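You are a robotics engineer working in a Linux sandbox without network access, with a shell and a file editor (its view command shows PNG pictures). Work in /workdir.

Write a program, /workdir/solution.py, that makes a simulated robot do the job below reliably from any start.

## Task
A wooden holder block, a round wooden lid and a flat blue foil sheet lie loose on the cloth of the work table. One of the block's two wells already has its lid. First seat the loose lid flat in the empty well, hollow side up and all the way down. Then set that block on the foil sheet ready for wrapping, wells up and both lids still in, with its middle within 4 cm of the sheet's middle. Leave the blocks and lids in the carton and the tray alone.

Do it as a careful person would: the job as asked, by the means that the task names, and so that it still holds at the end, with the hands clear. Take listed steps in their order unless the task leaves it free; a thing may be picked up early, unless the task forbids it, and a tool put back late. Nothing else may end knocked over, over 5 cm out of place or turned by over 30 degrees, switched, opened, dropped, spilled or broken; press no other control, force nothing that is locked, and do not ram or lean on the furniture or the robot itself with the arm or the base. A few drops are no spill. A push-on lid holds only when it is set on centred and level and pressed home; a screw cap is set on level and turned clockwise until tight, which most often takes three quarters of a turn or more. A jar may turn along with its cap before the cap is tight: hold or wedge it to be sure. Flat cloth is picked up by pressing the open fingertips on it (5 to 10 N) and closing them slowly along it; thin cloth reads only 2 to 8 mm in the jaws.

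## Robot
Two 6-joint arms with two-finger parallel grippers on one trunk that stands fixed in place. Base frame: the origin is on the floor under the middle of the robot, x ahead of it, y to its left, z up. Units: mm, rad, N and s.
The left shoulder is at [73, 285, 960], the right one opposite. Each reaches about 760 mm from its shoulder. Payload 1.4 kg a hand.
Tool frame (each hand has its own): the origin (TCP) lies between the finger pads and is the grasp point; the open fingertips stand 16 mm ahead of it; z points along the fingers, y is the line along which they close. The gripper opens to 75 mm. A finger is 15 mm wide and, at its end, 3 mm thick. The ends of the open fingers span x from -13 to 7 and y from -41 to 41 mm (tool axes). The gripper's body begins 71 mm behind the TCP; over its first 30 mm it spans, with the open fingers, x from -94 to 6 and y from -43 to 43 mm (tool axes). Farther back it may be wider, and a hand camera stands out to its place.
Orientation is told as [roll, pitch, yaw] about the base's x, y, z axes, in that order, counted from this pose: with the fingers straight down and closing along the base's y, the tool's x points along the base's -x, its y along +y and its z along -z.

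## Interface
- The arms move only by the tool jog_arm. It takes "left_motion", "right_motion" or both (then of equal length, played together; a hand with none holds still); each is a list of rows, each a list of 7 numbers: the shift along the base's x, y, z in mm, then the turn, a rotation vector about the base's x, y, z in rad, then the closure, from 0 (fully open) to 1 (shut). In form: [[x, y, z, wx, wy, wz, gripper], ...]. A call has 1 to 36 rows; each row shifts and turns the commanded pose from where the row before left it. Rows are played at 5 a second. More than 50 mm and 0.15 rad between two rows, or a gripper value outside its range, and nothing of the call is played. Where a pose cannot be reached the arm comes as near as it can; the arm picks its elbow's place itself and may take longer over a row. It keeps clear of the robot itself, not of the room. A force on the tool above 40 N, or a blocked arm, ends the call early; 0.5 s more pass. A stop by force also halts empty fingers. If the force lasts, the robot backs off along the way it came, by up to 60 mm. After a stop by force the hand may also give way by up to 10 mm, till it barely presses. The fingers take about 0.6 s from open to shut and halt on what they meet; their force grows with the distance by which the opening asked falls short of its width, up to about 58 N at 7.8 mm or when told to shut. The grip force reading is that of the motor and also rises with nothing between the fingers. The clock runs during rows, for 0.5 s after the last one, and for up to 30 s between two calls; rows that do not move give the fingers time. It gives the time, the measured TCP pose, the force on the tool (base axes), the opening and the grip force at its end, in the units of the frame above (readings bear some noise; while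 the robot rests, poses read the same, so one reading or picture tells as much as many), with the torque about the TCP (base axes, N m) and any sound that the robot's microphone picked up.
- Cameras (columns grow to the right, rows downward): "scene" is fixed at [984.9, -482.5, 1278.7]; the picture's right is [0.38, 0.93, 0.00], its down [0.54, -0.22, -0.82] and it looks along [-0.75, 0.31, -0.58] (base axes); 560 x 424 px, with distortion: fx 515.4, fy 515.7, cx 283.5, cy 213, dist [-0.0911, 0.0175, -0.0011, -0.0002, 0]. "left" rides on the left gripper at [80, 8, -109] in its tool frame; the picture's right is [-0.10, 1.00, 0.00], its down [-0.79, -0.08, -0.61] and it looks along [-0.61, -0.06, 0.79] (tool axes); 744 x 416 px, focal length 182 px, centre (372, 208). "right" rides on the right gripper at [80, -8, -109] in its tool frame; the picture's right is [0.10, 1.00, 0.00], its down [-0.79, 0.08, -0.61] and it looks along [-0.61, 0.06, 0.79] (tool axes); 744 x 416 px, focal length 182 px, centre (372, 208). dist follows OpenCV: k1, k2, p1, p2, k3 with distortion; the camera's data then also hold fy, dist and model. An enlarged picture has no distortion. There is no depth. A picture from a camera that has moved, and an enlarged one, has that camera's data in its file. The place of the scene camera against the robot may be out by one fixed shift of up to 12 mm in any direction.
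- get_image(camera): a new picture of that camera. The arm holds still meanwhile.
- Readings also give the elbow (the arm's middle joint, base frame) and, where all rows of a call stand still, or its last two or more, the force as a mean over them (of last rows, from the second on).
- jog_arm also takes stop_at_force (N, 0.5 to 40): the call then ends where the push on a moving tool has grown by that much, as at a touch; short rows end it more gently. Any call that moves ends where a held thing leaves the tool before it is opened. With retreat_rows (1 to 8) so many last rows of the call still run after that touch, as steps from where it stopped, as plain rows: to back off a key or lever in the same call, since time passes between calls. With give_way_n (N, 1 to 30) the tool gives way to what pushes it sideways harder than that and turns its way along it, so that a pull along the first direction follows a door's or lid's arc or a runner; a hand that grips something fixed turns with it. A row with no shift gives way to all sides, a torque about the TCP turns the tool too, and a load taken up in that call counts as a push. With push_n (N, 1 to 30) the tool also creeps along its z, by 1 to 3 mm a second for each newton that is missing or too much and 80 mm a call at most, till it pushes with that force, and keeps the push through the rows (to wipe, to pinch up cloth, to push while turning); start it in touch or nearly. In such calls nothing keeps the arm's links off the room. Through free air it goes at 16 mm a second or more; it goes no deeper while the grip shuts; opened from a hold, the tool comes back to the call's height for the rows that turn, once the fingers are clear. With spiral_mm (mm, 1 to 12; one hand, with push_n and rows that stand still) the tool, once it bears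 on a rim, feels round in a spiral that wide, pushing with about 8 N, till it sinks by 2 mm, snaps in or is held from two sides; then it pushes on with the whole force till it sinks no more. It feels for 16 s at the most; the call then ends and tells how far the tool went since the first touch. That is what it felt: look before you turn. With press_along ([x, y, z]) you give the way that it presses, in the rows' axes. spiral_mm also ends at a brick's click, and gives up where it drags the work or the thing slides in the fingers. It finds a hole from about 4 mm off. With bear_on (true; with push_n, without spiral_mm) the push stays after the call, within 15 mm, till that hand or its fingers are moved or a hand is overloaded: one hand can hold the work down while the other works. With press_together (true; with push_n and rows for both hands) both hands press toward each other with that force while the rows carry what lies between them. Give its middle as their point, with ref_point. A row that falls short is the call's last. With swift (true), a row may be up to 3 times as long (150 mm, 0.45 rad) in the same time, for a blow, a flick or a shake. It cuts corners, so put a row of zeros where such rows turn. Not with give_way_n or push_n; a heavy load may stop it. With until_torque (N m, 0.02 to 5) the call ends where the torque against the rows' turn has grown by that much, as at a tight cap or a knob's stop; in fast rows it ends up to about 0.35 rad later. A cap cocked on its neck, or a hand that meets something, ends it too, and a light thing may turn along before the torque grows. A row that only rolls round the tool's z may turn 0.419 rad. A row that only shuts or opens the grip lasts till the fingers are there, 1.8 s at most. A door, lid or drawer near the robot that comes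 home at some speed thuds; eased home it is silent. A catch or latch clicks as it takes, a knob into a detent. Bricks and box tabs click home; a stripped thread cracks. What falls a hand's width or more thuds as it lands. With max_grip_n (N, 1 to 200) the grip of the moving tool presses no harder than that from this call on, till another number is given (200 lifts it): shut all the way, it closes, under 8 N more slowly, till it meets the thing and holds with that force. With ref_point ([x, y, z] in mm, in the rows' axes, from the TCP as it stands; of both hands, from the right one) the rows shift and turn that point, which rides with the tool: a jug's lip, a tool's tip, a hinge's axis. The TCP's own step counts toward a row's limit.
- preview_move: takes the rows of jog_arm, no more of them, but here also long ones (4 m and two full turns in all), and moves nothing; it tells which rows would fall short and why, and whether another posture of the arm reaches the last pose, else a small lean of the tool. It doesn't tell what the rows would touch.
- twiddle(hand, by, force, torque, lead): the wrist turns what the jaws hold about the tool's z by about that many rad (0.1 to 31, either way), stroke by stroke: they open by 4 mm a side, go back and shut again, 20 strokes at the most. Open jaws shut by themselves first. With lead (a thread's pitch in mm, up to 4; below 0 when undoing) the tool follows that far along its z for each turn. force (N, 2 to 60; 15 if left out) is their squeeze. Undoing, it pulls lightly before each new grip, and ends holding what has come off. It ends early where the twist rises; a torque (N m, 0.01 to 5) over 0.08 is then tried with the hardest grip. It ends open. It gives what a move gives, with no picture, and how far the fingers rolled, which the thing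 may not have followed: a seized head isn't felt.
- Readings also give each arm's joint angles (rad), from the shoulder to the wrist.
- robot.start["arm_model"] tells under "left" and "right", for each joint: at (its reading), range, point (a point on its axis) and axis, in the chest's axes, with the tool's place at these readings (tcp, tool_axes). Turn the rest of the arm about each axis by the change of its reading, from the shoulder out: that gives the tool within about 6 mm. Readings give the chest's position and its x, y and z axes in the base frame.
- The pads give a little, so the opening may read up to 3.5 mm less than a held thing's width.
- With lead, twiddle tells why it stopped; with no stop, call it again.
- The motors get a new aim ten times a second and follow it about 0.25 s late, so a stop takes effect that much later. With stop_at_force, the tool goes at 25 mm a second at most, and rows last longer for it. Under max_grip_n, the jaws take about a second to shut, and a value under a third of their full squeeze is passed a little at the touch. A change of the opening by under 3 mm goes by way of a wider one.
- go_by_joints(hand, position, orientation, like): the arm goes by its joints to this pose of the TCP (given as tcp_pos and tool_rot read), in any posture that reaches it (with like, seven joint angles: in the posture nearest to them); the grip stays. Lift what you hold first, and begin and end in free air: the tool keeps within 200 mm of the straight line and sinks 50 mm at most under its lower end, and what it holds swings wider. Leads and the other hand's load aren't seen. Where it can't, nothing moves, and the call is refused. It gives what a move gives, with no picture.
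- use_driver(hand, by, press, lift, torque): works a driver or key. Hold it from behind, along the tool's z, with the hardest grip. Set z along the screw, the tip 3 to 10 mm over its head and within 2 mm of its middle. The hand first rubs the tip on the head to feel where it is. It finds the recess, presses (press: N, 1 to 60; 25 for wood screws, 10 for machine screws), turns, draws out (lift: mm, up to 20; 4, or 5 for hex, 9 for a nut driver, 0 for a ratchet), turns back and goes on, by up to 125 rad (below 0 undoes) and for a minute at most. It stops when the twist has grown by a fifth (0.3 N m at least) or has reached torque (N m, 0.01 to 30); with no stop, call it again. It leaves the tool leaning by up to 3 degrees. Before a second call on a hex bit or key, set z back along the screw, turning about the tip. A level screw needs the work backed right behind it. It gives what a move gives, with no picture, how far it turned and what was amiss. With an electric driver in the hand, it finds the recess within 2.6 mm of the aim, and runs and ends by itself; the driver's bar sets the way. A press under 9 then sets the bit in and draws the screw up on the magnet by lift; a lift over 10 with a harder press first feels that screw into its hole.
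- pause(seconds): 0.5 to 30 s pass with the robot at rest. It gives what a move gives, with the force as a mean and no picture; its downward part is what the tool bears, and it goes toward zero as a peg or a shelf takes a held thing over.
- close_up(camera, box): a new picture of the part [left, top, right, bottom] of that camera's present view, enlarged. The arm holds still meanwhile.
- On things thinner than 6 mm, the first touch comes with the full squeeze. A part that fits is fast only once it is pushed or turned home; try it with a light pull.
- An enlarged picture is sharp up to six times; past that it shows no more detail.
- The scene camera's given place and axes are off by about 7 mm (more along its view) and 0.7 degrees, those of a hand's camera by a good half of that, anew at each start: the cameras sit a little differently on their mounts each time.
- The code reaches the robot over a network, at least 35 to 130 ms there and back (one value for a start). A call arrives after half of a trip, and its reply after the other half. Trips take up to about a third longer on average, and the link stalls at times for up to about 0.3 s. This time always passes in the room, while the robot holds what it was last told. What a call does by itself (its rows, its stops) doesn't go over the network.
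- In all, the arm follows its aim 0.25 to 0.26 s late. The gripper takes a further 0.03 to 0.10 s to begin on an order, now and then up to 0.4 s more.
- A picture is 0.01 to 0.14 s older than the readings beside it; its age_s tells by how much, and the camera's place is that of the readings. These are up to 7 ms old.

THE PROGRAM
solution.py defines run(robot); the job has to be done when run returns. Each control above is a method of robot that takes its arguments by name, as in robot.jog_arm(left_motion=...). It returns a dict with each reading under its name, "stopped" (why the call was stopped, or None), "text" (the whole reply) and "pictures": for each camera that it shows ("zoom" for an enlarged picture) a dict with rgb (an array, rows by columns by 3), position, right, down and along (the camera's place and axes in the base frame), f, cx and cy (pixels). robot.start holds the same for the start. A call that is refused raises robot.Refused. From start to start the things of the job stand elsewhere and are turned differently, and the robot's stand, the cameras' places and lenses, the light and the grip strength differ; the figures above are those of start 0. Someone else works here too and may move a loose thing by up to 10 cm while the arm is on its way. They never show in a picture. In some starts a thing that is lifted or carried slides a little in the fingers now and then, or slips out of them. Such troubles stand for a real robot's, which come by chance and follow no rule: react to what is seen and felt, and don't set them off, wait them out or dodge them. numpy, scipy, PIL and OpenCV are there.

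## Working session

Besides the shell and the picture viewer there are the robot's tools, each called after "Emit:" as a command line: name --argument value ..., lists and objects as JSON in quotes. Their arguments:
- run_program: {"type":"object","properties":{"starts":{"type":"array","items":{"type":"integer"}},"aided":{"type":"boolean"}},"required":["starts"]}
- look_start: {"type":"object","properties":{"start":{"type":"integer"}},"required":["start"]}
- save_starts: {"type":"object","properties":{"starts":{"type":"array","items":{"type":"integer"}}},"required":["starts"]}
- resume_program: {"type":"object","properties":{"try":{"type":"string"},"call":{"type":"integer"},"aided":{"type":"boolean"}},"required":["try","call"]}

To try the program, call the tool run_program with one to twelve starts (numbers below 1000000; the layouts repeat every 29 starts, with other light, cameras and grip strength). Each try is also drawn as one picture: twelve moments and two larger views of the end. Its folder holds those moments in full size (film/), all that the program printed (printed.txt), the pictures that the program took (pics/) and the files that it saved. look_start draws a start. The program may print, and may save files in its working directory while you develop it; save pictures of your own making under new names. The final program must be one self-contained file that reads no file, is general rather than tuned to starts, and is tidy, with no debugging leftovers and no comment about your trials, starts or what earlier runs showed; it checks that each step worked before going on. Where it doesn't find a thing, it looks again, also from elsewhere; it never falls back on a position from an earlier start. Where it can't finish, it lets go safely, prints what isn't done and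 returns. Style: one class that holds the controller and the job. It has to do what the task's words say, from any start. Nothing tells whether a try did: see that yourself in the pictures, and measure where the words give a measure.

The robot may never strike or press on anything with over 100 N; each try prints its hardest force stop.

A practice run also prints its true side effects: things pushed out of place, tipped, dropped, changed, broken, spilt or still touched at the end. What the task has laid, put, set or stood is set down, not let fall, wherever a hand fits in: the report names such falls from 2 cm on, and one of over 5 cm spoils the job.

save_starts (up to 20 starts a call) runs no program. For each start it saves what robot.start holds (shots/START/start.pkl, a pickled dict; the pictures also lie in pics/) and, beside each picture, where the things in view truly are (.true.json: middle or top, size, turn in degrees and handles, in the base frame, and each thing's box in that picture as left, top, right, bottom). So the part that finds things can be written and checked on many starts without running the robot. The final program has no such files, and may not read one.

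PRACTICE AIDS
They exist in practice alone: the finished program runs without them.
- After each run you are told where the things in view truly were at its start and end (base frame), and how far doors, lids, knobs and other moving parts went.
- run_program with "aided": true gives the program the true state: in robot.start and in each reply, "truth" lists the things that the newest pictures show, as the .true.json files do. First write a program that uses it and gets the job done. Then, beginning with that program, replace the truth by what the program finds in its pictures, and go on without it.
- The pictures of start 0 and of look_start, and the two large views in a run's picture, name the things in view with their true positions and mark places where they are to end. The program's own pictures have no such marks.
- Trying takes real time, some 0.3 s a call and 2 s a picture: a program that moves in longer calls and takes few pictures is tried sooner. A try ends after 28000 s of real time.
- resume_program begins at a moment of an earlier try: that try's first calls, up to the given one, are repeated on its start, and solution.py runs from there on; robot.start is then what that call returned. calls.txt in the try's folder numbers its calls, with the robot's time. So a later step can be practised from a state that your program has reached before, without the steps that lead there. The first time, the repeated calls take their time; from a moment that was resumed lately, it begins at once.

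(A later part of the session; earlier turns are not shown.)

```bash
cd /workdir && wc dev/job.py && sed -n 1,520p dev/job.py
```

```text
  786  4274 39393 dev/job.py
"""Seat the loose lid in the holder block, then set the block on the blue foil sheet."""
from types import SimpleNamespace as Record

import cv2
import numpy as np
from scipy.spatial.transform import Rotation
import sys; sys.path.insert(0, "/workdir/dev"); import dbg as D  #D

UP = np.array([0.0, 0.0, 1.0])
FINGERS_DOWN = np.diag([-1.0, 1.0, -1.0])
JOINTS = [0, 1, 3, 4, 5, 6]
TIP = np.array([7.0, 0.0, 14.0])
TIP_THICKNESS = 3.1
TABLE_Z = 720.0
BLOCK_HEIGHT = 32.6
WELLS = (21.5, -21.5)
WELL_FLOOR = 15.0
HOLLOW_RADIUS = 12.65
WELL_RADIUS = 19.8
GRIP_FORCE = 30
TILTS = np.arange(0.2, 0.76, 0.05)
VANTAGE_POINTS = ((470, -100), (470, -400), (330, -200))
WORK_AREA = np.array([480.0, -200.0, TABLE_Z])
HOOK_TILT = 0.15
FULL_LEAD = np.array([2, 1.5, 3, 6, 6, 6]) * 1e-3
CELL = 2.0
FAR_X = 760.0
FOIL_SIZE = np.array([165.0, 183.0])
ORIGIN = np.zeros(3)


def turn(vector):
    return Rotation.from_rotvec(vector).as_matrix()


def turn_between(old, new):
    return Rotation.from_matrix(new @ old.T).as_rotvec()


def attitude(yaw, tilt, roll=0.0):
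    return turn(UP * yaw) @ turn([0, -tilt, 0]) @ turn([roll, 0, 0]) @ FINGERS_DOWN


def circle(radius, z, x=0.0):
    a = np.linspace(0, 2 * np.pi, 48, endpoint=False)
    return np.c_[x + radius * np.cos(a), radius * np.sin(a), np.full(len(a), z)]


def oblong(half_length, half_width, z, corner=3.0):
    a = (np.arange(4)[:, None] + np.linspace(0.01, 0.99, 4)).ravel() * np.pi / 2
    way = np.c_[np.cos(a), np.sin(a)]
    return np.c_[np.sign(way) * [half_length - corner, half_width - corner] + corner * way, np.full(len(a), z)]


BLOCK = Record(name="block", height=BLOCK_HEIGHT, width=45.0, radius=52.0, grasp=(12, 13), yaws=np.arange(24) * np.pi / 24,
               body=np.vstack([oblong(46, 22.5, 31.8), oblong(46, 22.5, 0.7)]),
               rims=[(circle(WELL_RADIUS, BLOCK_HEIGHT, x), -1) for x in WELLS] + [(oblong(45.7, 22.2, BLOCK_HEIGHT), 1)])
LID = Record(name="lid", height=11.0, width=38.0, radius=19.0, grasp=(5, 7), yaws=[0.0],
             body=np.vstack([circle(r, z) for r, z in ((18.45, 10.65), (19, 9.3), (19, 3), (18.1, 1), (17, 0))]),
             rims=[(circle(HOLLOW_RADIUS, 11.05), -1), (circle(18.45, 10.65), 1)])


class Job:
    def __init__(self, robot):
        self.robot = robot
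        self.reading = robot.start
        self.scene = self.camera_of(robot.start["pictures"]["scene"])
        self.white = {name: self.cloth_colour(picture["rgb"])[0] for name, picture in robot.start["pictures"].items()}
        self.hands = {name: self.new_hand(name) for name in ("left", "right")}
        self.hand = self.hands["right"]
        self.table_z = TABLE_Z
        self.block = None
        self.load = None

    def new_hand(self, name):
        pos, rot = self.read_pose(name)
        picture = self.robot.start["pictures"][name]
        camera = self.camera_of(picture)
        return Record(name=name, model=self.robot.start["arm_model"][name], aim=(pos, rot), opening=75.0,
                      lag=np.outer([-1, 1], [3, 14, 7, 5, 3, 4]) * 1e-3,
                      camera=camera, camera_pos=(camera.pos - pos) @ rot, camera_axes=camera.axes @ rot,
                      calibrated=False, wrist_error=np.zeros(3))

    def read_pose(self, name=None):
        name = name or self.hand.name
        rot = Rotation.from_euler("xyz", self.reading[name + "_tool_rot"]).as_matrix()
        return np.array(self.reading[name + "_tcp_pos"], float), rot @ FINGERS_DOWN

    def joints(self):
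        return np.array(self.reading[self.hand.name + "_joint angles"])[JOINTS]

    def width(self):
        return self.reading[self.hand.name + "_gripper_width"]

    def forward(self, angles):
        model = self.hand.model
        rot, shift, points, axes = np.eye(3), np.zeros(3), [], []
        for joint, angle in zip(JOINTS, angles):
            points.append(rot @ model["point"][joint] + shift)
            axes.append(rot @ model["axis"][joint])
            step = turn(axes[-1] * (angle - model["at"][joint]))
            rot, shift = step @ rot, step @ (shift - points[-1]) + points[-1]
        pos = rot @ model["tcp"] + shift
        jacobian = np.vstack([np.cross(axes, pos - np.array(points)).T, np.transpose(axes)])
        return pos + self.reading["chest position"], rot @ np.transpose(model["tool_axes"]), jacobian

    def inverse(self, pos, rot, angles=None):
        angles = self.joints() if angles is None else angles
        low, high = np.array(self.hand.model["range"])[JOINTS].T
        weight = np.repeat([1.0, 200.0], 3)
        for _ in range(30):
            at, facing, jacobian = self.forward(angles)
            miss = weight * np.r_[pos - at, turn_between(facing, rot)]
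            if np.linalg.norm(miss) < 0.1:
                return angles
            jacobian = jacobian * weight[:, None]
            step = np.linalg.solve(jacobian.T @ jacobian + 25 * np.eye(6), jacobian.T @ miss)
            angles = np.clip(angles + step / max(1, np.abs(step).max() / 0.4), low, high)
        return None

    def lean(self, angles=None):
        jacobian = self.forward(self.joints() if angles is None else angles)[2]
        return turn(jacobian[3:, 3:] @ self.hand.wrist_error)

    def pose(self):
        pos, rot = self.read_pose()
        return pos, self.lean() @ rot

    def play_rows(self, rows):
        self.reading = self.robot.jog_arm(**{self.hand.name + "_motion": np.asarray(rows).tolist()})
        if self.reading["stopped"]:
            self.hand.aim = self.read_pose()

    def move(self, pos, rot, point=ORIGIN, step=30.0, fine=False, press=0.0):
        hand = self.hand
        start, angles = self.read_pose(), self.joints()
        here = self.forward(angles)
        if fine:
            facing = self.pose()[1]
            arm = facing @ point
            jacobian = np.vstack([here[2][:3] + np.cross(here[2][3:].T, arm).T, 30 * here[2][3:]])
            miss = np.r_[pos - start[0] - arm, 30 * turn_between(facing, rot)]
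            change = np.linalg.lstsq(jacobian * [1, 1, 0, 1, 1, 1], miss, rcond=None)[0]
        else:
            goal = self.inverse(pos - rot @ point, self.lean().T @ rot)
            if goal is not None:
                goal = self.inverse(pos - rot @ point, self.lean(goal).T @ rot, goal)
            if goal is None:
                raise RuntimeError("the place is out of reach")
            change = goal - angles
        lead = hand.lag.mean(0) + np.ptp(hand.lag, axis=0) / 2 * np.clip(change / FULL_LEAD, -1, 1)
        there = self.forward(angles + change + lead - here[2][2] * press / 80e3)
        aim = (start[0] + there[0] - here[0], turn(turn_between(here[1], there[1])) @ start[1])
        way = np.r_[aim[0] - hand.aim[0], turn_between(hand.aim[1], aim[1])]
        count = min(34, int(max(np.linalg.norm(way[:3]), 250 * np.linalg.norm(way[3:])) / step) + 1)
        shares = np.r_[np.ones(count), [0.4, 0.1] if count > 1 else [0.2]]
        self.play_rows([[*way * share, 1 - hand.opening / 75] for share in shares / shares.sum()])
        if self.reading["stopped"]:
            raise RuntimeError(self.reading["stopped"])
        hand.aim = aim
        if not press:
            self.learn_friction(angles, change)

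    def learn_friction(self, before, change):
        hand = self.hand
        pos, rot = self.read_pose()
        angles = self.joints()
        here = self.forward(angles)
        aimed = self.inverse(here[0] + hand.aim[0] - pos, hand.aim[1] @ rot.T @ here[1])
        if aimed is None:
            return
        lag, moved = aimed - angles, angles - before
        for edge, way in zip(hand.lag, (-1, 1)):
            edge += 0.4 * (lag - edge) * ((way * moved > 0.002) | (way * (lag - edge) > 0))
            edge += way * 0.001 * ((way * change > 0.002) & (way * moved < 0.001))
        hand.lag[:] = hand.lag.mean(0) + np.outer([-0.5, 0.5], np.clip(hand.lag[1] - hand.lag[0], 0.003, 0.06))

    def grip(self, opening, **limits):
        self.hand.opening = opening
        self.reading = self.robot.jog_arm(**{self.hand.name + "_motion": [[0.0] * 6 + [1 - opening / 75]]}, **limits)

    @staticmethod
    def camera_of(picture):
        u, _, v = np.linalg.svd(np.array([picture["right"], picture["down"], picture["along"]], float))
        return Record(pos=np.array(picture["position"], float), axes=u @ v,
                      focal=np.array([picture["f"], picture.get("fy", picture["f"])], float),
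                      centre=np.array([picture["cx"], picture["cy"]], float),
                      size=np.array(picture["rgb"].shape[1::-1]))

    @staticmethod
    def project(view, points):
        local = (points - view.pos) @ view.axes.T
        return view.centre + view.focal * local[..., :2] / np.maximum(local[..., 2:], 1.0)

    @staticmethod
    def rays(view, pixels):
        flat = (np.asarray(pixels, float) - view.centre) / view.focal
        return np.concatenate([flat, np.ones_like(flat[..., :1])], -1) @ view.axes

    def on_level(self, view, pixels, z):
        rays = self.rays(view, pixels)
        return view.pos + rays * (z - view.pos[2]) / np.minimum(rays[..., 2:], -1e-3)

    @staticmethod
    def scale(view, point):
        return view.focal[0] / max((point - view.pos) @ view.axes[2], 20.0)

    @staticmethod
    def sample(image, pixels):
        pixels = np.float32(pixels)
        values = cv2.remap(np.float32(image), pixels[..., 0], pixels[..., 1], cv2.INTER_LINEAR,
                           borderMode=cv2.BORDER_REPLICATE)
        return values.reshape(pixels.shape[:-1])

    def hand_camera(self):
        hand = self.hand
        pos, rot = self.pose()
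        return Record(**{**vars(hand.camera), "pos": pos + rot @ hand.camera_pos, "axes": hand.camera_axes @ rot.T})

    def look(self, point=None, radius=60.0, name=None):
        name = name or self.hand.name
        camera = self.scene if name == "scene" else self.hand_camera()
        if point is None:
            picture = self.robot.get_image(camera=name)["pictures"][name]
        else:
            half = camera.size * np.clip(radius * self.scale(camera, point) / camera.size[1], 1 / 12, 0.45)
            middle = np.clip(self.project(camera, point), half, camera.size - half)
            box = np.r_[middle - half, middle + half].tolist()
            picture = self.robot.close_up(camera=name, box=box)["pictures"]["zoom"]
        view = self.develop(picture, name)
        view.pos, view.axes = camera.pos, camera.axes
        return view

    @staticmethod
    def cloth_colour(rgb):
        colours = np.float32(rgb[::4, ::4]).reshape(-1, 3)
        grey = colours[np.ptp(colours, axis=1) < 0.2 * colours.max(1)]
        if not len(grey):
            return np.full(3, 160.0), 0.0
        grey = grey[grey[:, 1] > 0.6 * np.percentile(grey[:, 1], 90)]
        return np.median(grey, 0), len(grey) / len(colours)

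    def develop(self, picture, name):
        view, rgb = self.camera_of(picture), picture["rgb"]
        if "dist" in picture:
            matrix = np.array([[view.focal[0], 0, view.centre[0]], [0, view.focal[1], view.centre[1]], [0, 0, 1]])
            rgb = cv2.undistort(rgb, matrix, np.array(picture["dist"], float))
        view.raw = rgb  #D
        rgb = cv2.GaussianBlur(np.float32(rgb), (0, 0), 0.8)
        white, share = self.cloth_colour(rgb)
        if share < 0.2 or not 0.55 < white[1] / self.white[name][1] < 1.35:
            white = self.white[name]
        red, green, blue = cv2.split(rgb / np.float32(white))
        view.name, view.light, view.tint = name, (red + green + blue) / 3, red - blue
        warmth = view.tint / (red + blue + 0.1)
        view.brown = (warmth > 0.085) & (green > blue)
        view.wood = view.brown & (warmth < 0.38) & (view.light > 0.2)
        view.blue = (warmth < -0.15) & (green > red)
        view.dark = (view.light < 0.48) & (np.abs(warmth) < 0.08)
        return view

    def top_view(self, view, masks, centre, radius):
        offsets = CELL * np.arange(-(radius // CELL), radius // CELL + 1)
        points = centre + np.stack(np.broadcast_arrays(offsets, offsets[:, None], 0.0), -1)
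        pixels = self.project(view, points)
        seen = ((pixels > 0) & (pixels < view.size - 1)).all(-1)
        return points, [self.sample(mask, pixels) * seen for mask in masks]

    def match(self, view, shape, near, radius):
        centre = near + UP * shape.height / 2
        points, (wood, brown) = self.top_view(view, (view.wood, view.brown), centre, radius + 1.5 * shape.radius)
        allowed = (np.linalg.norm(points - centre, axis=-1) <= radius) & (points[..., 0] < FAR_X)
        best = None
        for yaw in shape.yaws:
            thing = Record(shape=shape, pos=near, rot=turn(UP * yaw))
            outline = (self.on_level(view, self.outline(view, thing)[0], centre[2]) - centre)[:, :2] / CELL
            half = int(min(np.abs(outline).max(), 50)) + 5
            inside = np.zeros((2 * half + 1, 2 * half + 1), np.float32)
            cv2.fillConvexPoly(inside, np.int32(np.round(outline + half)), 1)
            around = cv2.dilate(inside, np.ones((7, 7))) - inside
            scores = cv2.filter2D(wood, -1, inside / inside.sum()) - cv2.filter2D(brown, -1, around / around.sum())
            _, thing.score, _, (column, row) = cv2.minMaxLoc(np.where(allowed, scores, -1))
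            thing.pos = points[row, column] + near - centre
            if best is None or thing.score > best.score:
                best = thing
        return best

    def erase(self, view, thing):
        covered = np.zeros(view.wood.shape, np.uint8)
        outline = np.int32(np.round(self.outline(view, thing)[0]))
        cv2.fillConvexPoly(covered, outline, 1)
        cv2.polylines(covered, [outline], True, 1, 1 + int(3 * self.scale(view, thing.pos)))
        return Record(**{**vars(view), "wood": view.wood & (covered == 0), "brown": view.brown & (covered == 0)})

    def outline(self, view, thing):
        pixels = np.float32(self.project(view, thing.shape.body @ thing.rot.T + thing.pos))
        order = cv2.convexHull(pixels, returnPoints=False)[:, 0]
        return pixels[order], thing.shape.body[order]

    @staticmethod
    def depth_in(outline, pixels):
        return np.array([cv2.pointPolygonTest(outline, (float(u), float(v)), True) for u, v in pixels])

    def model_edges(self, view, thing, hidden_by):
        outline, loop = self.outline(view, thing)
        points, normals, kinds = [], [], []
        for kind, (loop, sign) in enumerate([(loop, 1)] + thing.shape.rims):
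            loop = np.vstack([loop, loop[:1]])
            pixels = self.project(view, loop @ thing.rot.T + thing.pos)
            sides = np.diff(pixels, axis=0)
            lengths = np.linalg.norm(sides, axis=1) + 1e-9
            run, count = np.r_[0, np.cumsum(lengths)], 45 if kind else 90
            at = (np.arange(count) + 0.5) * run[-1] / count
            i = np.searchsorted(run, at) - 1
            normal = np.c_[sides[i, 1], -sides[i, 0]] / lengths[i, None]
            points.append(loop[i] + (loop[i + 1] - loop[i]) * ((at - run[i]) / lengths[i])[:, None])
            normals.append(normal * sign * np.sign(np.sum(normal * (pixels[i] - pixels.mean(0)))))
            kinds.append(np.full(count, kind))
        points, normals, kinds = np.vstack(points), np.vstack(normals), np.concatenate(kinds)
        pixels, scale = self.project(view, points @ thing.rot.T + thing.pos), self.scale(view, thing.pos)
        keep = (kinds == 0) | (self.depth_in(outline, pixels) > 1.2 * scale)
        keep &= ((pixels > 3) & (pixels < view.size - 4)).all(1)
        if hidden_by:
            keep &= self.depth_in(self.outline(view, hidden_by)[0], pixels) < -1.2 * scale
        return points[keep], normals[keep], kinds[keep], pixels[keep]

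    def fit(self, view, guess, hidden_by=None, coarse=False):
        thing = Record(shape=guess.shape, pos=guess.pos, rot=guess.rot, score=0.0, seen_by=view.name)
        fingers = cv2.dilate(np.float32(view.dark), np.ones((5, 5)))
        prior = np.repeat([1 / 50 ** 2, 1 / 0.1 ** 2], 3)
        for reach in (9, 5, 3, 2, 1.2, 0.8) if coarse else (4, 3, 2, 1.2, 0.8):
            points, normals, kinds, pixels = self.model_edges(view, thing, hidden_by)
            if len(points) < 30:
                return thing
            scale = self.scale(view, thing.pos)
            span = max(3, int(reach * scale))
            steps = np.arange(-span - 2.0, span + 3)
            lines = pixels[:, None] + steps[None, :, None] * normals[:, None]
            if reach > 4:
                profile = (kinds[:, None] == 0) * self.sample(view.wood, lines)
            else:
                profile = np.where(kinds[:, None] == 0, self.sample(view.tint, lines), self.sample(view.light, lines))
            fall = (profile[:, :-2] - profile[:, 2:]) / 2
            before, at, after = fall[:, :-2], fall[:, 1:-1], fall[:, 2:]
            usable = (at >= before) & (at > after)
            usable &= (kinds[:, None] == 0) | (self.sample(fingers, lines)[:, 2:-2] < 0.5)
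            merit = at * usable * np.exp(-0.5 * (steps[2:-2] / span) ** 2)
            pick = np.arange(len(points)), merit.argmax(1)
            before, at, after = before[pick], at[pick], after[pick]
            offset = steps[2:-2][pick[1]] + np.clip((before - after) / (2 * (before - 2 * at + after) - 1e-9), -0.5, 0.5)
            edge, seen = pixels + offset[:, None] * normals, merit[pick] > 0.006
            for tolerance in reach * np.array([0.5, 0.5, 0.25, 0.25, 0.25]):
                arms = points @ thing.rot.T
                local = (arms + thing.pos - view.pos) @ view.axes.T
                miss = np.sum((edge - self.project(view, arms + thing.pos)) * normals, 1) / scale
                pull = normals * view.focal / local[:, 2:] / scale
                pull = np.c_[pull, -np.sum(pull * local[:, :2], 1) / local[:, 2]] @ view.axes
                jacobian = np.c_[pull, np.cross(arms, pull)]
                weight = seen * np.clip(at / 0.02, 0, 1) / (1 + (miss / tolerance) ** 2) ** 2 / 0.3 ** 2
                change = np.linalg.solve(jacobian.T @ (jacobian * weight[:, None]) + np.diag(prior),
                                         jacobian.T @ (weight * miss)
                                         + prior * np.r_[guess.pos - thing.pos, turn_between(thing.rot, guess.rot)])
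                thing.pos, thing.rot = thing.pos + change[:3], turn(change[3:]) @ thing.rot
        good = seen & (np.abs(miss) < max(0.4, 1 / scale))
        thing.score = good.mean()
        thing.points, thing.good, thing.kinds = points, good, kinds  #D
        return thing

    def find_fingertips(self):
        pos, rot = self.pose()
        view = self.look(pos + rot @ TIP, 36)
        _, labels, stats, _ = cv2.connectedComponentsWithStats(np.uint8(view.light < 0.55))
        reaching_in = stats[:, cv2.CC_STAT_TOP] + stats[:, cv2.CC_STAT_HEIGHT] == view.size[1]
        rows, columns = np.nonzero(reaching_in[labels] & (labels > 0))
        rays = self.rays(view, np.c_[columns, rows]) @ rot
        camera = (view.pos - pos) @ rot
        angle, side = np.arctan2(-rays[:, 0], rays[:, 2]), rays[:, 1] / np.hypot(rays[:, 0], rays[:, 2])
        apart, distance = self.width() + TIP_THICKNESS, np.linalg.norm(TIP - camera)
        tips = []
        for y in (-apart / 2, apart / 2):
            finger = np.abs(camera[1] + side * distance - y) < 18
            if finger.sum() < 200:
                return False
            end = finger & (angle < angle[finger].min() + 1.2 / distance)
            tips.append((angle[end].min(), side[end].mean(), np.ptp(side[end]) * distance))
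        angle, side, thickness = np.transpose(tips)
        seen = camera + apart / (side[1] - side[0]) * np.array([-np.sin(angle.mean()), side.mean(), np.cos(angle.mean())])
        print("tips", seen.round(1), thickness.round(1), (np.ptp(angle) * distance).round(2)); D.overlay(self, view, [], "tips")  #D
        if np.ptp(angle) * distance > 1.5 or np.abs(thickness - 3.3).max() > 1.2 or np.linalg.norm(seen - TIP) > 22:
            return False
        self.hand.camera_pos += TIP - seen
        return True

    def level_by(self, thing):
        correction = np.cross(thing.rot[:, 2], UP)
        self.hand.wrist_error += np.linalg.solve(self.forward(self.joints())[2][3:, 3:], correction)
        pos = self.pose()[0]
        thing.pos, thing.rot = pos + turn(correction) @ (thing.pos - pos), turn(correction) @ thing.rot

    def foil_in(self, view):
        points, (blue,) = self.top_view(view, (view.blue,), np.r_[WORK_AREA[:2], self.table_z + 2], 520)
        blue = cv2.morphologyEx(np.uint8((blue > 0.5) & (points[..., 0] < FAR_X)), cv2.MORPH_OPEN, np.ones((2, 2)))
        _, labels = cv2.connectedComponents(cv2.dilate(blue, np.ones((9, 9))))
        if blue.sum() < 500:
            return None
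        sheet = points[(labels == np.bincount(labels[blue > 0]).argmax()) & (blue > 0)]
        middle, size, _ = cv2.minAreaRect(np.float32(sheet[:, :2]))
        D.log("foil", view.name, np.array(middle), np.sort(size))  #D
        return np.r_[middle, self.table_z] if np.abs(np.sort(size) - FOIL_SIZE).max() < 18 else None

    def rim_evidence(self, view, centres, normals, radius, opening=None):
        across = np.cross(normals, [1.0, 0.0, 0.0])
        across /= np.linalg.norm(across, axis=1, keepdims=True)
        spokes = circle(1, 0)[::2, :2] @ np.stack([across, np.cross(normals, across)], 1)
        pixels = [self.project(view, centres[:, None] + spokes * (radius + side)) for side in (-0.7, 0.7)]
        inside, outside = (self.sample(view.light, ring) for ring in pixels)
        weight = np.clip(5 * (outside / np.percentile(view.light[view.wood], 80) - 0.55), 0, 1)
        if opening is not None:
            weight *= np.linalg.norm(self.on_level(view, pixels[1], opening[2]) - opening, axis=-1) < WELL_RADIUS - 0.7
        return np.mean(weight * np.tanh(15 * np.maximum(outside / (inside + 0.01) - 1.015, 0)), axis=1)

    def likeliest_lid(self, view, ranges, opening=None):
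        poses = np.stack(np.meshgrid(*ranges), -1).reshape(-1, 5)
        normals = np.c_[poses[:, 3:], np.ones(len(poses))]
        normals /= np.linalg.norm(normals, axis=1, keepdims=True)
        slopes = np.linalg.norm(normals[:, :2], axis=1)
        places = self.block.pos + poses[:, :3] @ self.block.rot.T + np.outer(LID.radius * slopes, UP)
        tops = places + normals * LID.height
        evidence = self.rim_evidence(view, tops, normals, HOLLOW_RADIUS, opening)
        evidence -= 0.5 * self.rim_evidence(view, tops, normals, HOLLOW_RADIUS + 2.5, opening)
        best = evidence.argmax()
        D.log("lid?", poses[best] * [1, 1, 1, 57, 57], "h%.1f" % (places[best] - self.block.pos)[2], "%.2f" % evidence[best])  #D
        return Record(shape=LID, pos=places[best], rot=turn(np.cross(UP, normals[best])),
                      score=evidence[best], slope=slopes[best])

    def lid_in_well(self, view, well):
        opening = self.block.pos + self.block.rot @ [well, 0, BLOCK_HEIGHT]
        play, slopes, shifts = np.array([-0.4, 0.4]), np.linspace(-0.7, 0.7, 15), np.arange(-23.0, 24)
        inside = well + play, play, WELL_FLOOR + np.arange(-4, 9), slopes, slopes
        on_top = well + shifts, shifts, [WELL_FLOOR + LID.height, BLOCK_HEIGHT], 0, 0
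        D.log("open %.2f" % self.rim_evidence(view, opening[None], UP[None], WELL_RADIUS)[0])  #D
        if self.rim_evidence(view, opening[None], UP[None], WELL_RADIUS)[0] > 0.78:
            lid = self.likeliest_lid(view, inside, opening)
            lid.seated = lid.pos[2] < self.block.pos[2] + WELL_FLOOR + 1.8 and lid.slope < 0.21
        else:
            lid = max((self.likeliest_lid(view, poses) for poses in (inside, on_top)), key=lambda found: found.score)
            lid.seated = False
        return lid if lid.score > 0.35 else None

    # ---- finding
    def locate(self, view, guess, radius, hidden_by=None):
        thing = self.fit(view, guess, hidden_by)
        if thing.score < 0.75:
            rough = self.match(view, guess.shape, np.r_[guess.pos[:2], self.table_z], radius)
            if rough.score > 0.4:
                thing = max(thing, self.fit(view, rough, hidden_by, coarse=True), key=lambda found: found.score)
        D.overlay(self, view, [thing], "%s %.2f" % (thing.shape.name, thing.score))  #D
        return thing if thing.score > 0.55 else None

    def overviews(self):
        yield self.look(name="scene")
        yield self.look()
        if not self.load:
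            for x, y in VANTAGE_POINTS:
                self.hover(np.array([x, y]), 220)
                yield self.look()
                yield self.look(name="scene")

    def search(self, shape):
        for view in self.overviews():
            if shape is LID:
                view = self.erase(view, self.match(view, BLOCK, self.block.pos, 40))
            for _ in range(3):
                rough = self.match(view, shape, np.r_[WORK_AREA[:2], self.table_z], 420)
                rough = self.match(view, shape, rough.pos, 30)
                D.log("search", shape.name, view.name, rough.pos, "%.2f" % rough.score)  #D
                if rough.score < 0.5:
                    break
                thing = self.locate(self.look(rough.pos + UP * shape.height / 2, shape.radius + 25, view.name), rough, 20)
                if thing:
                    D.log(" found", thing.pos, "%.2f" % thing.score)  #D
                    return thing
                view = self.erase(view, rough)
        raise RuntimeError(f"the {shape.name} is not to be seen")

    def find_foil(self):
        for view in self.overviews():
            middle = self.foil_in(view)
            if middle is not None:
                return middle
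        return None

    def track(self, thing, radius=15.0):
        view = self.look(thing.pos + UP * thing.shape.height / 2, thing.shape.radius + radius)
        found = self.locate(view, thing, radius, self.load and self.load_pose())
        if thing.shape is BLOCK:
            self.block = found
        if not found:
            raise RuntimeError(f"the {thing.shape.name} is no longer where it was seen")
        if thing.shape is BLOCK:
            self.table_z = found.pos[2]
        return found

    # ---- reaching
    def bearing(self, pos):
        x, y = pos[:2] - self.hand.model["point"][0][:2]
        return np.arctan2(y, x)

    def outward(self, pos):
        return turn(UP * self.bearing(pos))[:, 0]

    def first_in_reach(self, pos, rots, point=TIP, spares=(45, 25, 5)):
        for spare in spares:
            for rot in rots:
                if all(self.inverse(pos - rot @ point + out * self.outward(pos), rot) is not None for out in (spare, 0)):
                    return rot
        raise RuntimeError("the place is out of reach")

    def easy_attitude(self, pos):
        return self.first_in_reach(pos, [attitude(self.bearing(pos), tilt) for tilt in TILTS])
```

```bash
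cd /workdir && sed -n 521,1100p dev/job.py
```

```text
    def hover(self, place, height):
        pos = np.r_[place[:2], self.table_z + height]
        self.move(pos, self.easy_attitude(pos), TIP)

    def rise_to(self, height):
        pos, rot = self.pose()
        lowest = self.load_pose().pos if self.load else pos + rot @ TIP
        if lowest[2] < self.table_z + height - 3:
            self.move(pos + UP * (self.table_z + height - lowest[2]), rot, step=12 if self.load else 20)

    def park(self):
        self.rise_to(100)
        self.move(np.array([290.0, 1.1 * self.hand.model["point"][0][1], TABLE_Z + 240]), attitude(0, 0))

    def approach(self, thing, spot, rot, tolerance):
        for attempt in range(14):
            thing = self.track(thing)
            point = self.load.pos if self.load else TIP
            pos, facing = self.pose()
            miss = thing.pos + spot - pos - facing @ point
            D.log("  miss", miss @ turn(UP * self.bearing(pos)), "%.2f" % thing.score)  #D
            if (np.array([np.hypot(*miss[:2]), abs(miss[2])]) < np.multiply(tolerance, 1 + attempt / 12)).all():
                return thing
            short = 0.3 * max(0.0, -miss[2] - 6)
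            fine = np.linalg.norm(miss) < 8 and np.linalg.norm(turn_between(facing, rot)) < 0.07
            self.move(thing.pos + spot + UP * short, rot, point, step=8 if fine else 15, fine=fine)
        raise RuntimeError(f"the hand does not settle at the {thing.shape.name}")

    # ---- holding
    def load_pose(self):
        pos, rot = self.pose()
        return Record(shape=self.load.shape, pos=pos + rot @ self.load.pos, rot=rot @ self.load.rot, seen_by=None)

    def note_load(self, thing):
        pos, rot = self.pose()
        self.load = Record(shape=thing.shape, pos=(thing.pos - pos) @ rot, rot=rot.T @ thing.rot)

    def jaws_empty(self):
        return self.width() < 8

    def check_load(self):
        load = self.load_pose()
        if self.jaws_empty():
            raise RuntimeError(f"the {load.shape.name} is not in the fingers")
        view = self.look(load.pos + UP * load.shape.height / 2, load.shape.radius + 12)
        seen = self.fit(view, load)
        if seen.score < 0.6:
            seen = self.fit(view, self.fit(view, load, coarse=True), coarse=True)
        D.overlay(self, view, [seen], "load %.2f" % seen.score)  #D
        if seen.score < 0.55:
            raise RuntimeError(f"the {load.shape.name} sits badly in the fingers")
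        self.note_load(seen)
        D.log("  load", self.load.pos, np.degrees(seen.rot[:2, 2]), "%.2f" % seen.score, self.width())  #D
        if np.linalg.norm(seen.pos - load.pos) > 8 or seen.rot[:, 2] @ load.rot[:, 2] < np.cos(0.2):
            raise RuntimeError(f"the {load.shape.name} has slid in the fingers")

    def creep(self, pos, rot, point):
        for _ in range(4):
            self.move(pos, rot, point, step=3, fine=True)
            at, facing = self.pose()
            if np.linalg.norm(pos - at - facing @ point) < 1.3:
                return

    def take(self, thing):
        self.grip(0, max_grip_n=GRIP_FORCE)
        self.note_load(thing)
        self.check_load()

    def holding_with(self, axis, rot):
        return turn(np.cross(rot @ self.load.rot[:, 2], axis / np.linalg.norm(axis))) @ rot

    def set_down(self):
        place, rot = self.load_pose().pos, self.pose()[1]
        stalls = 0
        for _ in range(25):
            z = self.load_pose().pos[2]
            drop = np.clip(0.5 * (z - self.table_z), 3, 8)
            self.move(np.r_[place[:2], z - drop], rot, self.load.pos, step=4, press=0.3 + stalls)
            D.log("  down", self.load_pose().pos, self.reading[self.hand.name + "_force"], D.tt(self))  #D
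            stalls = stalls + 1 if z - self.load_pose().pos[2] < 1.2 else 0
            if stalls > (z > self.table_z + 7):
                return

    def release(self):
        self.move(*self.pose(), fine=True)
        width = self.width()
        for gap in (2, 6, 11):
            self.grip(min(75.0, width + gap))
            D.log("  open", self.reading["time"], self.pose()[0], D.tt(self))  #D
        self.load = None

    def let_go(self):
        if self.load and not self.jaws_empty():
            self.set_down()
            self.release()
        self.load = None
        self.rise_to(80)
        self.grip(75)

    # ---- job
    def calibrate(self, place):
        for shift in ((0, 0), (-120, 0), (-120, 80), (-50, 120), (-180, 140)):
            if self.hand.calibrated:
                return
            self.hover(place[:2] + shift, 85)
            self.hand.calibrated = self.find_fingertips()
        if not self.hand.calibrated:
            raise RuntimeError("the hand camera does not show the fingertips")

    def inspect_block(self):
        seen = self.block or self.search(BLOCK)
        self.calibrate(seen.pos)
        self.hover(seen.pos, 85)
        self.level_by(self.track(seen, 45))
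        self.table_z = self.block.pos[2]
        if seen.seen_by == "scene" and np.linalg.norm(self.block.pos - seen.pos) < 45:
            self.scene.pos = self.scene.pos + self.block.pos - seen.pos
        view = self.look(self.block.pos + UP * 22, 42)
        self.block = self.locate(view, self.block, 15)
        if not self.block:
            raise RuntimeError("the block is no longer where it was seen")
        D.log("block", self.block.pos, np.degrees(self.block.rot[:2, 2]), "%.2f" % self.block.score, "seen", seen.pos, D.tt(self))  #D
        return [self.lid_in_well(view, well) for well in WELLS]

    def clearance(self, points):
        beyond = np.abs((points - self.block.pos) @ self.block.rot) - BLOCK.body.max(0)
        return (np.linalg.norm(np.maximum(beyond, 0), axis=1) + np.minimum(beyond.max(1), 0)).min()

    def plan_lid_grasp(self, lid, well):
        at_well = self.first_in_reach(well + UP * 7, [attitude(self.bearing(well), tilt - HOOK_TILT) for tilt in TILTS])
        least_tilt = np.arccos(-at_well[2, 2]) + HOOK_TILT - 0.01
        fingers = [(x, y, 16 - back) for back in (0, 12, 24, 36) for y in (-32, -19, 19, 32)
                   for x in np.linspace(7, -13 - 0.6 * back, 3)]
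        camera = self.hand.camera_pos + 22 * (np.indices((3, 3, 3)).reshape(3, -1).T - 1)
        options = []
        for tilt in TILTS[TILTS > least_tilt]:
            for swing in np.linspace(-1.5, 1.5, 13):
                rot = attitude(self.bearing(lid.pos) + swing, tilt)
                pos = lid.pos + self.grasp_spot(rot, LID) - rot @ TIP
                sight = np.linspace(lid.pos + circle(17, 8)[::6], pos + rot @ self.hand.camera_pos, 15).reshape(-1, 3)
                crowding = max(0, 5 - self.clearance(pos + np.vstack([fingers, camera]) @ rot.T))
                crowding += 0.5 * max(0, 3 - self.clearance(sight))
                options.append((tilt + 0.3 * abs(swing) + 0.2 * crowding, rot))
        rot = self.first_in_reach(lid.pos + UP * 7, [rot for _, rot in sorted(options, key=lambda option: option[0])[:50]])
        D.log("plan tilt %.2f swing %.2f" % (np.arccos(-rot[2, 2]), np.arctan2(-rot[0, 1], rot[1, 1]) - self.bearing(lid.pos)))  #D
        return rot

    @staticmethod
    def grasp_spot(rot, shape):
        back, height = shape.grasp
        return back * np.cross(UP, rot[:, 1]) + height * UP

    def pick_up_lid(self, lid, well):
        self.move(np.r_[lid.pos[:2], self.table_z + 80], self.plan_lid_grasp(lid, well), TIP)
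        lid = self.track(lid, 45)
        rot = self.plan_lid_grasp(lid, well)
        self.grip(LID.width + 14)
        self.take(self.approach(lid, self.grasp_spot(rot, LID), rot, (2.0, 0.8)))
        self.rise_to(BLOCK_HEIGHT + 10)
        self.check_load()

    def insert_lid(self, well):
        spot, ahead = well - self.block.pos, self.outward(well)
        rot = attitude(self.bearing(well), np.arccos(-self.pose()[1][2, 2]))
        self.move(well + UP * 11, self.holding_with(UP + HOOK_TILT * ahead, rot), self.load.pos, step=20)
        if D.JAM and D.JAM.pop():  #D
            off = D.offset(self); self.approach(self.block, spot + off, self.holding_with(UP, rot), (1.0, 1.2)); self.release(); D.log("dropped", off, D.tt(self)); return  #D
        for _ in range(6):
            self.check_load()
            rot = self.holding_with(UP + HOOK_TILT * ahead, rot)
            well = spot + self.approach(self.block, spot - 2.5 * ahead + 4.5 * UP, rot, (1.5, 1.5)).pos
            self.creep(well - 2.5 * ahead + 0.7 * UP, rot, self.load.pos)
            for height, press in ((-0.5, 0.1), (-4, 0.7)):
                D.log("  hook", (self.load_pose().pos - well) @ turn(UP * self.bearing(well)), D.tt(self))  #D
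                self.move(well + 2 * ahead + height * UP, rot, self.load.pos, step=3, fine=True, press=press)
            well = spot + self.track(self.block).pos
            D.log(" in", (self.load_pose().pos - well) @ turn(UP * self.bearing(well)), np.degrees(self.block.rot[:2, 2]), D.tt(self))  #D
            if self.load_pose().pos[2] < well[2] - 2.5:
                break
            self.rise_to(BLOCK_HEIGHT + 8)
        self.release()
        D.log("released", D.tt(self))  #D

    def press_lid(self, lid):
        slope = lid.rot[:, 2] * [1, 1, 0]
        spot = lid.pos + lid.rot @ (UP * LID.height - 15 * slope / max(np.linalg.norm(slope), 0.2)) - self.block.pos
        rot = self.easy_attitude(self.block.pos + spot)
        self.grip(0, max_grip_n=10)
        target = spot + self.approach(self.block, spot + UP * 13, rot, (1.2, 2.0)).pos
        for press in (0.5, 1.5, 3, 5, 7, 9):
            pos, facing = self.pose()
            target[2] = (pos + facing @ TIP)[2] - 4
            if target[2] < self.table_z + BLOCK_HEIGHT - 4:
                break
            self.move(target, rot, TIP, step=3, press=press)
            D.log("  press", press, self.pose()[0] + self.pose()[1] @ TIP - self.block.pos - spot, self.reading["right_force"], D.tt(self))  #D

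    def block_attitudes(self, place, rots):
        sideways = np.cross(self.outward(place), UP)
        return [turn(sideways * lean) @ rot for lean in np.arange(0, 0.6, 0.08) for rot in rots]

    def carry_block(self, foil):
        yaw = np.arctan2(self.block.rot[1, 0], self.block.rot[0, 0]) % np.pi
        rots = self.block_attitudes(self.block.pos, [attitude(yaw, 0), attitude(yaw - np.pi, 0)])
        rot = self.first_in_reach(self.block.pos + UP * 50, rots, spares=(12,))
        self.move(self.block.pos + self.grasp_spot(rot, BLOCK) + UP * 50, rot, TIP)
        self.take(self.approach(self.block, self.grasp_spot(rot, BLOCK), rot, (2.5, 2.0)))
        self.block = None
        self.rise_to(22)
        for _ in range(3):
            self.check_load()
            rot = self.holding_with(UP, self.pose()[1])
            self.move(np.r_[foil[:2], self.table_z + 22], rot, self.load.pos, step=20)
            seen = self.find_foil()
            if seen is None or np.linalg.norm(seen - foil) < 12:
                break
            foil = seen
        self.check_load()
        self.set_down()
        self.block = self.load_pose()
        self.release()
        D.log("set", D.tt(self))  #D

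    def next_step(self):
        lids = self.inspect_block()
        self.lid_seated = all(lid and lid.seated for lid in lids)
        stuck = [lid for lid in lids if lid and not lid.seated]
        if stuck:
            self.press_lid(stuck[0])
        elif not self.lid_seated:
            well = self.block.pos + self.block.rot @ [WELLS[lids.index(None)], 0, BLOCK_HEIGHT]
            self.pick_up_lid(self.search(LID), well)
            self.insert_lid(well)
        else:
            foil = self.find_foil()
            if foil is None:
                raise RuntimeError("the foil sheet is not to be seen")
            if np.linalg.norm(foil - self.block.pos) < 22:
                return True
            self.carry_block(foil)
        return False

    def run(self):
        self.hand = self.hands["left"]
        self.park()
        self.hand = self.hands["right"]
        done = False
        for _ in range(10):
            try:
                self.let_go()
                done = self.next_step()
            except (RuntimeError, self.robot.Refused) as trouble:
                print("Setback:", trouble)
                D.log(D.tt(self))  #D
            if done:
                break
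        self.let_go()
        self.park()
        print("Done" if done else "NOT DONE")


def run(robot):
    D.begin(robot)  #D
    Job(robot).run()
    D.end(robot)  #D
```

```bash
cd /workdir && cat dev/dbg.py && cat dev/ed.py && cat dev/lg.sh && cat dev/h.py && ls && ls runs | tail -3
```

```text
import cv2, sys, numpy as np
np.set_printoptions(precision=1,suppress=True,linewidth=200)
cnt=[0]; calls=[0]; last={}; hist=[]
def overlay(job,view,things,tag):
    if not last: return
    im=view.raw.copy()
    for f in things:
        if not hasattr(f,'points'): continue
        for p,g in zip(job.project(view,f.points@f.rot.T+f.pos),f.good): cv2.circle(im,tuple(int(x*16) for x in p),14,(0,255,0) if g else (255,0,0),-1,cv2.LINE_AA,4)
    cnt[0]+=1
    cv2.putText(im,f'{cnt[0]} c{calls[0]} {tag}',(5,20),0,.6,(255,255,0),2)
    cv2.imwrite(f'o{calls[0]:03d}_{tag.split()[0]}.jpg',im[:,:,::-1])
def truth(r):
    T=r.get('truth') or []
    lids=[t for t in T if t['name']=='round wooden lid' and t['centre'][0]<760 and t['centre'][1]<200]
    b=[t for t in T if t['name']=='wooden holder block' and t['centre'][1]<-50 and t['centre'][0]<700]
    return lids,b
def tt(j):
    l,b=truth(j.reading)
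    return ' '.join(f"{t['name'][-3:]}{[int(x) for x in t['centre']]}t{t['tilt']}" for t in l[:1]+b)
def log(*a): print(f'c{calls[0]}',*a)
def begin(robot):
    last['out']=sys.stdout; sys.stdout=open('log.txt','w',buffering=1)
    for n in ('jog_arm','close_up','get_image','pause'):
        def wrap(f):
            def g(**k):
                calls[0]+=1; r=f(**k)
                if 'time' in r: last['r']=r; hist.append((calls[0],k,{a:b for a,b in r.items() if a!='pictures'}))
                if r.get('stopped'): log('STOPPED',r['stopped'])
                for l in r['text'].split('\n'):
                    if 'sound' in l.lower() or 'thud' in l: log('SOUND',l)
                return r
            return g
        setattr(robot,n,wrap(getattr(robot,n)))
def end(robot):
    import pickle; pickle.dump(({a:b for a,b in robot.start.items()},hist),open('hist.pkl','wb'))
    sys.stdout.close(); sys.stdout=last['out']
    L=open('log.txt').read().split('\n')
    print('|'.join(l[:70] for l in L if l and not l.startswith(('c','tips'))),'calls',calls[0],'t',last['r']['time'])
import os
START=int(os.getcwd().split('start')[-1]) if 'start' in os.getcwd() else 0
JAM=[1] if os.path.exists('/workdir/dev/JAM') else []
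def offset(j):
    lo,hi,z=map(float,open('/workdir/dev/JAM').read().split())
    g=np.random.default_rng(START); a=g.uniform(0,6.3); r=g.uniform(lo,hi)
    return np.array([r*np.cos(a),r*np.sin(a),z])
import re
def put(code,path='/workdir/dev/job.py',after=None):
    """replace methods by name (or insert after the method `after`)"""
    s=open(path).read()
    pat=r'(?:    @staticmethod\n)?    def %s\(.*?(?=\n\n    (?:def|@|#)|\n\n\ndef |\Z)'
    for m in re.finditer(pat%r'(\w+)',code.strip('\n'),re.S):
        name=m.group(1); old=re.search(pat%name,s,re.S)
        if old: s=s[:old.start()]+m.group(0)+s[old.end():]
        else:
            old=re.search(pat%after,s,re.S); s=s[:old.end()]+'\n\n'+m.group(0)+s[old.end():]
        after=name
    open(path,'w').write(s)
def rep(a,b,path='/workdir/dev/job.py'):
    s=open(path).read(); assert s.count(a)>=1,a; open(path,'w').write(s.replace(a,b))
def drop(name,path='/workdir/dev/job.py'):
    s=open(path).read()
    old=re.search(r'(?:    @staticmethod\n)?    def %s\(.*?(?=\n\n    (?:def|@|#)|\n\n\ndef |\Z)'%name,s,re.S)
    open(path,'w').write(s[:old.start()]+s[old.end()+2:])
#!/bin/bash
for s in "$@"; do echo "== $s"; cat $(ls -d /workdir/runs/*_start$s | tail -1)/log.txt | tr -s ' '; done
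import pickle,sys,glob
sys.path.insert(0,'/workdir/dev'); import dbg as D
from types import SimpleNamespace as R
run=sys.argv[1] if '_' in sys.argv[1] else sorted(glob.glob(f'/workdir/runs/*_start{sys.argv[1]}'))[-1].split('/')[-1]
st,H=pickle.load(open(f'/workdir/runs/{run}/hist.pkl','rb'))
for c,k,r in H:
    f=[t['own_corners'][0] for t in r.get('truth',[]) if t['name'].startswith('foil w') and t['centre'][1]<0]
    if int(sys.argv[2])<=c<=int(sys.argv[3]): print(c,r['time'],len(k.get('right_motion',[])),r['right_tcp_pos'],r['right_force'][2],r['right_gripper_width'],r['right_finger_force'],r['stopped'] or '',D.tt(R(reading=r)),f[0] if f else '')
dev
pics
runs
shots
solution.py
start0
019_start2
019_start4
019_start9
```

```bash
cd /workdir && grep -v '#D$' dev/job.py > solution.py && python3 -c "import ast;ast.parse(open('solution.py').read())" && grep -n "D\.\(log\|over\|tt\|JAM\)" solution.py; wc solution.py
```

```text
  759  4046 37052 solution.py
```

Emit:
run_program --starts '[101,102,103]'

```text
start 101: the program ran to its end; ended at 124 s after 120 calls; force stops 0; side effects: none; picture: runs/020_start101/film.png
truly, at the start (base frame, mm): round wooden lid middle [554.0, 18.0, 725.0], turned -14.0 degrees; block top [565.0, -179.0, 735.0], turned -90.0 degrees; wooden holder block middle [565.0, -200.0, 736.0], turned -90.0 degrees; foil wrapping sheet middle [515.0, -390.0, 721.0], its own corners [[430.0, -305.0, 720.0], [441.0, -481.0, 722.0], [599.0, -475.0, 720.0], [590.0, -296.0, 720.0]], 100% lying open; round wooden lid middle [565.0, -222.0, 740.0], turned -90.0 degrees
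truly, at the end (base frame, mm): round wooden lid middle [520.0, -358.0, 741.0], turned -35.0 degrees; block top [521.0, -357.0, 735.0], turned -92.0 degrees; wooden holder block middle [520.0, -379.0, 737.0], turned -92.0 degrees; foil wrapping sheet middle [515.0, -390.0, 721.0], its own corners [[430.0, -305.0, 720.0], [441.0, -483.0, 721.0], [601.0, -475.0, 720.0], [590.0, -296.0, 720.0]], 100% lying open; round wooden lid middle [520.0, -400.0, 741.0], turned -91.0 degrees
truly, parts that move: tape roll turns from 0 (shut) to 360 (open) degrees: 0 at the start, 0 to 0 on the way, 0 at the end; gift box lid turns from 0 (shut) to 100 (open) degrees: -0 at the start, -0 to -0 on the way, -0 at the end; near storage box clip turns from 0 (shut) to 70 (open) degrees: 0 at the start, 0 to 0 on the way, 0 at the end
Setback: the block has slid in the fingers
Done

start 102: the program ran to its end; ended at 76 s after 81 calls; force stops 0; side effects: none; picture: runs/020_start102/film.png
truly, at the start (base frame, mm): round wooden lid middle [452.0, -179.0, 725.0], turned -106.0 degrees; block top [515.0, -179.0, 735.0], turned -90.0 degrees; wooden holder block middle [515.0, -200.0, 736.0], turned -90.0 degrees; foil wrapping sheet middle [465.0, -390.0, 721.0], its own corners [[380.0, -305.0, 720.0], [391.0, -481.0, 722.0], [549.0, -475.0, 720.0], [540.0, -296.0, 720.0]], 100% lying open; round wooden lid middle [515.0, -222.0, 740.0], turned -90.0 degrees; tape strip middle [635.0, -536.0, 786.0], turned -91.0 degrees
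truly, at the end (base frame, mm): round wooden lid middle [465.0, -359.0, 741.0], turned -109.0 degrees; block top [465.0, -359.0, 735.0], turned -91.0 degrees; wooden holder block middle [465.0, -380.0, 737.0], turned -91.0 degrees; foil wrapping sheet middle [465.0, -390.0, 721.0], its own corners [[381.0, -304.0, 720.0], [390.0, -481.0, 721.0], [549.0, -475.0, 720.0], [540.0, -296.0, 720.0]], 100% lying open; round wooden lid middle [464.0, -401.0, 741.0], turned -91.0 degrees; tape strip middle [635.0, -536.0, 786.0], turned -91.0 degrees
truly, parts that move: tape roll turns from 0 (shut) to 360 (open) degrees: 0 at the start, 0 to 0 on the way, 0 at the end; gift box lid turns from 0 (shut) to 100 (open) degrees: -0 at the start, -0 to -0 on the way, -0 at the end; near storage box clip turns from 0 (shut) to 70 (open) degrees: 0 at the start, 0 to 0 on the way, 0 at the end
Done

start 103: the program ran to its end; ended at 75 s after 77 calls; force stops 0; side effects: none; picture: runs/020_start103/film.png
truly, at the start (base frame, mm): round wooden lid middle [554.0, -8.0, 725.0], turned 150.0 degrees; block top [515.0, -229.0, 735.0], turned -90.0 degrees; wooden holder block middle [515.0, -250.0, 736.0], turned -90.0 degrees; foil wrapping sheet middle [465.0, -440.0, 721.0], its own corners [[380.0, -355.0, 720.0], [391.0, -531.0, 722.0], [549.0, -525.0, 720.0], [540.0, -346.0, 720.0]], 100% lying open; round wooden lid middle [515.0, -272.0, 740.0], turned -90.0 degrees; tape strip middle [636.0, -535.0, 786.0], turned -91.0 degrees; tape strip middle [635.0, -586.0, 786.0], turned -91.0 degrees; foil wrapping sheet middle [460.0, 700.0, 721.0], its own corners [[388.0, 795.0, 721.0], [375.0, 616.0, 720.0], [534.0, 605.0, 720.0], [545.0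, 783.0, 721.0]], 100% lying open; wooden holder block middle [685.0, 225.0, 741.0], turned -82.0 degrees
truly, at the end (base frame, mm): round wooden lid middle [476.0, -405.0, 741.0], turned 131.0 degrees; block top [477.0, -405.0, 735.0], turned -94.0 degrees; wooden holder block middle [475.0, -427.0, 737.0], turned -94.0 degrees; foil wrapping sheet middle [465.0, -440.0, 721.0], its own corners [[381.0, -355.0, 720.0], [390.0, -532.0, 721.0], [550.0, -525.0, 720.0], [540.0, -346.0, 720.0]], 100% lying open; round wooden lid middle [474.0, -448.0, 741.0], turned -94.0 degrees; tape strip middle [636.0, -535.0, 786.0], turned -91.0 degrees
truly, parts that move: tape roll turns from 0 (shut) to 360 (open) degrees: 0 at the start, 0 to 0 on the way, 0 at the end; gift box lid turns from 0 (shut) to 100 (open) degrees: -0 at the start, -0 to -0 on the way, -0 at the end; near storage box clip turns from 0 (shut) to 70 (open) degrees: 0 at the start, 0 to 0 on the way, 0 at the end
Done
```

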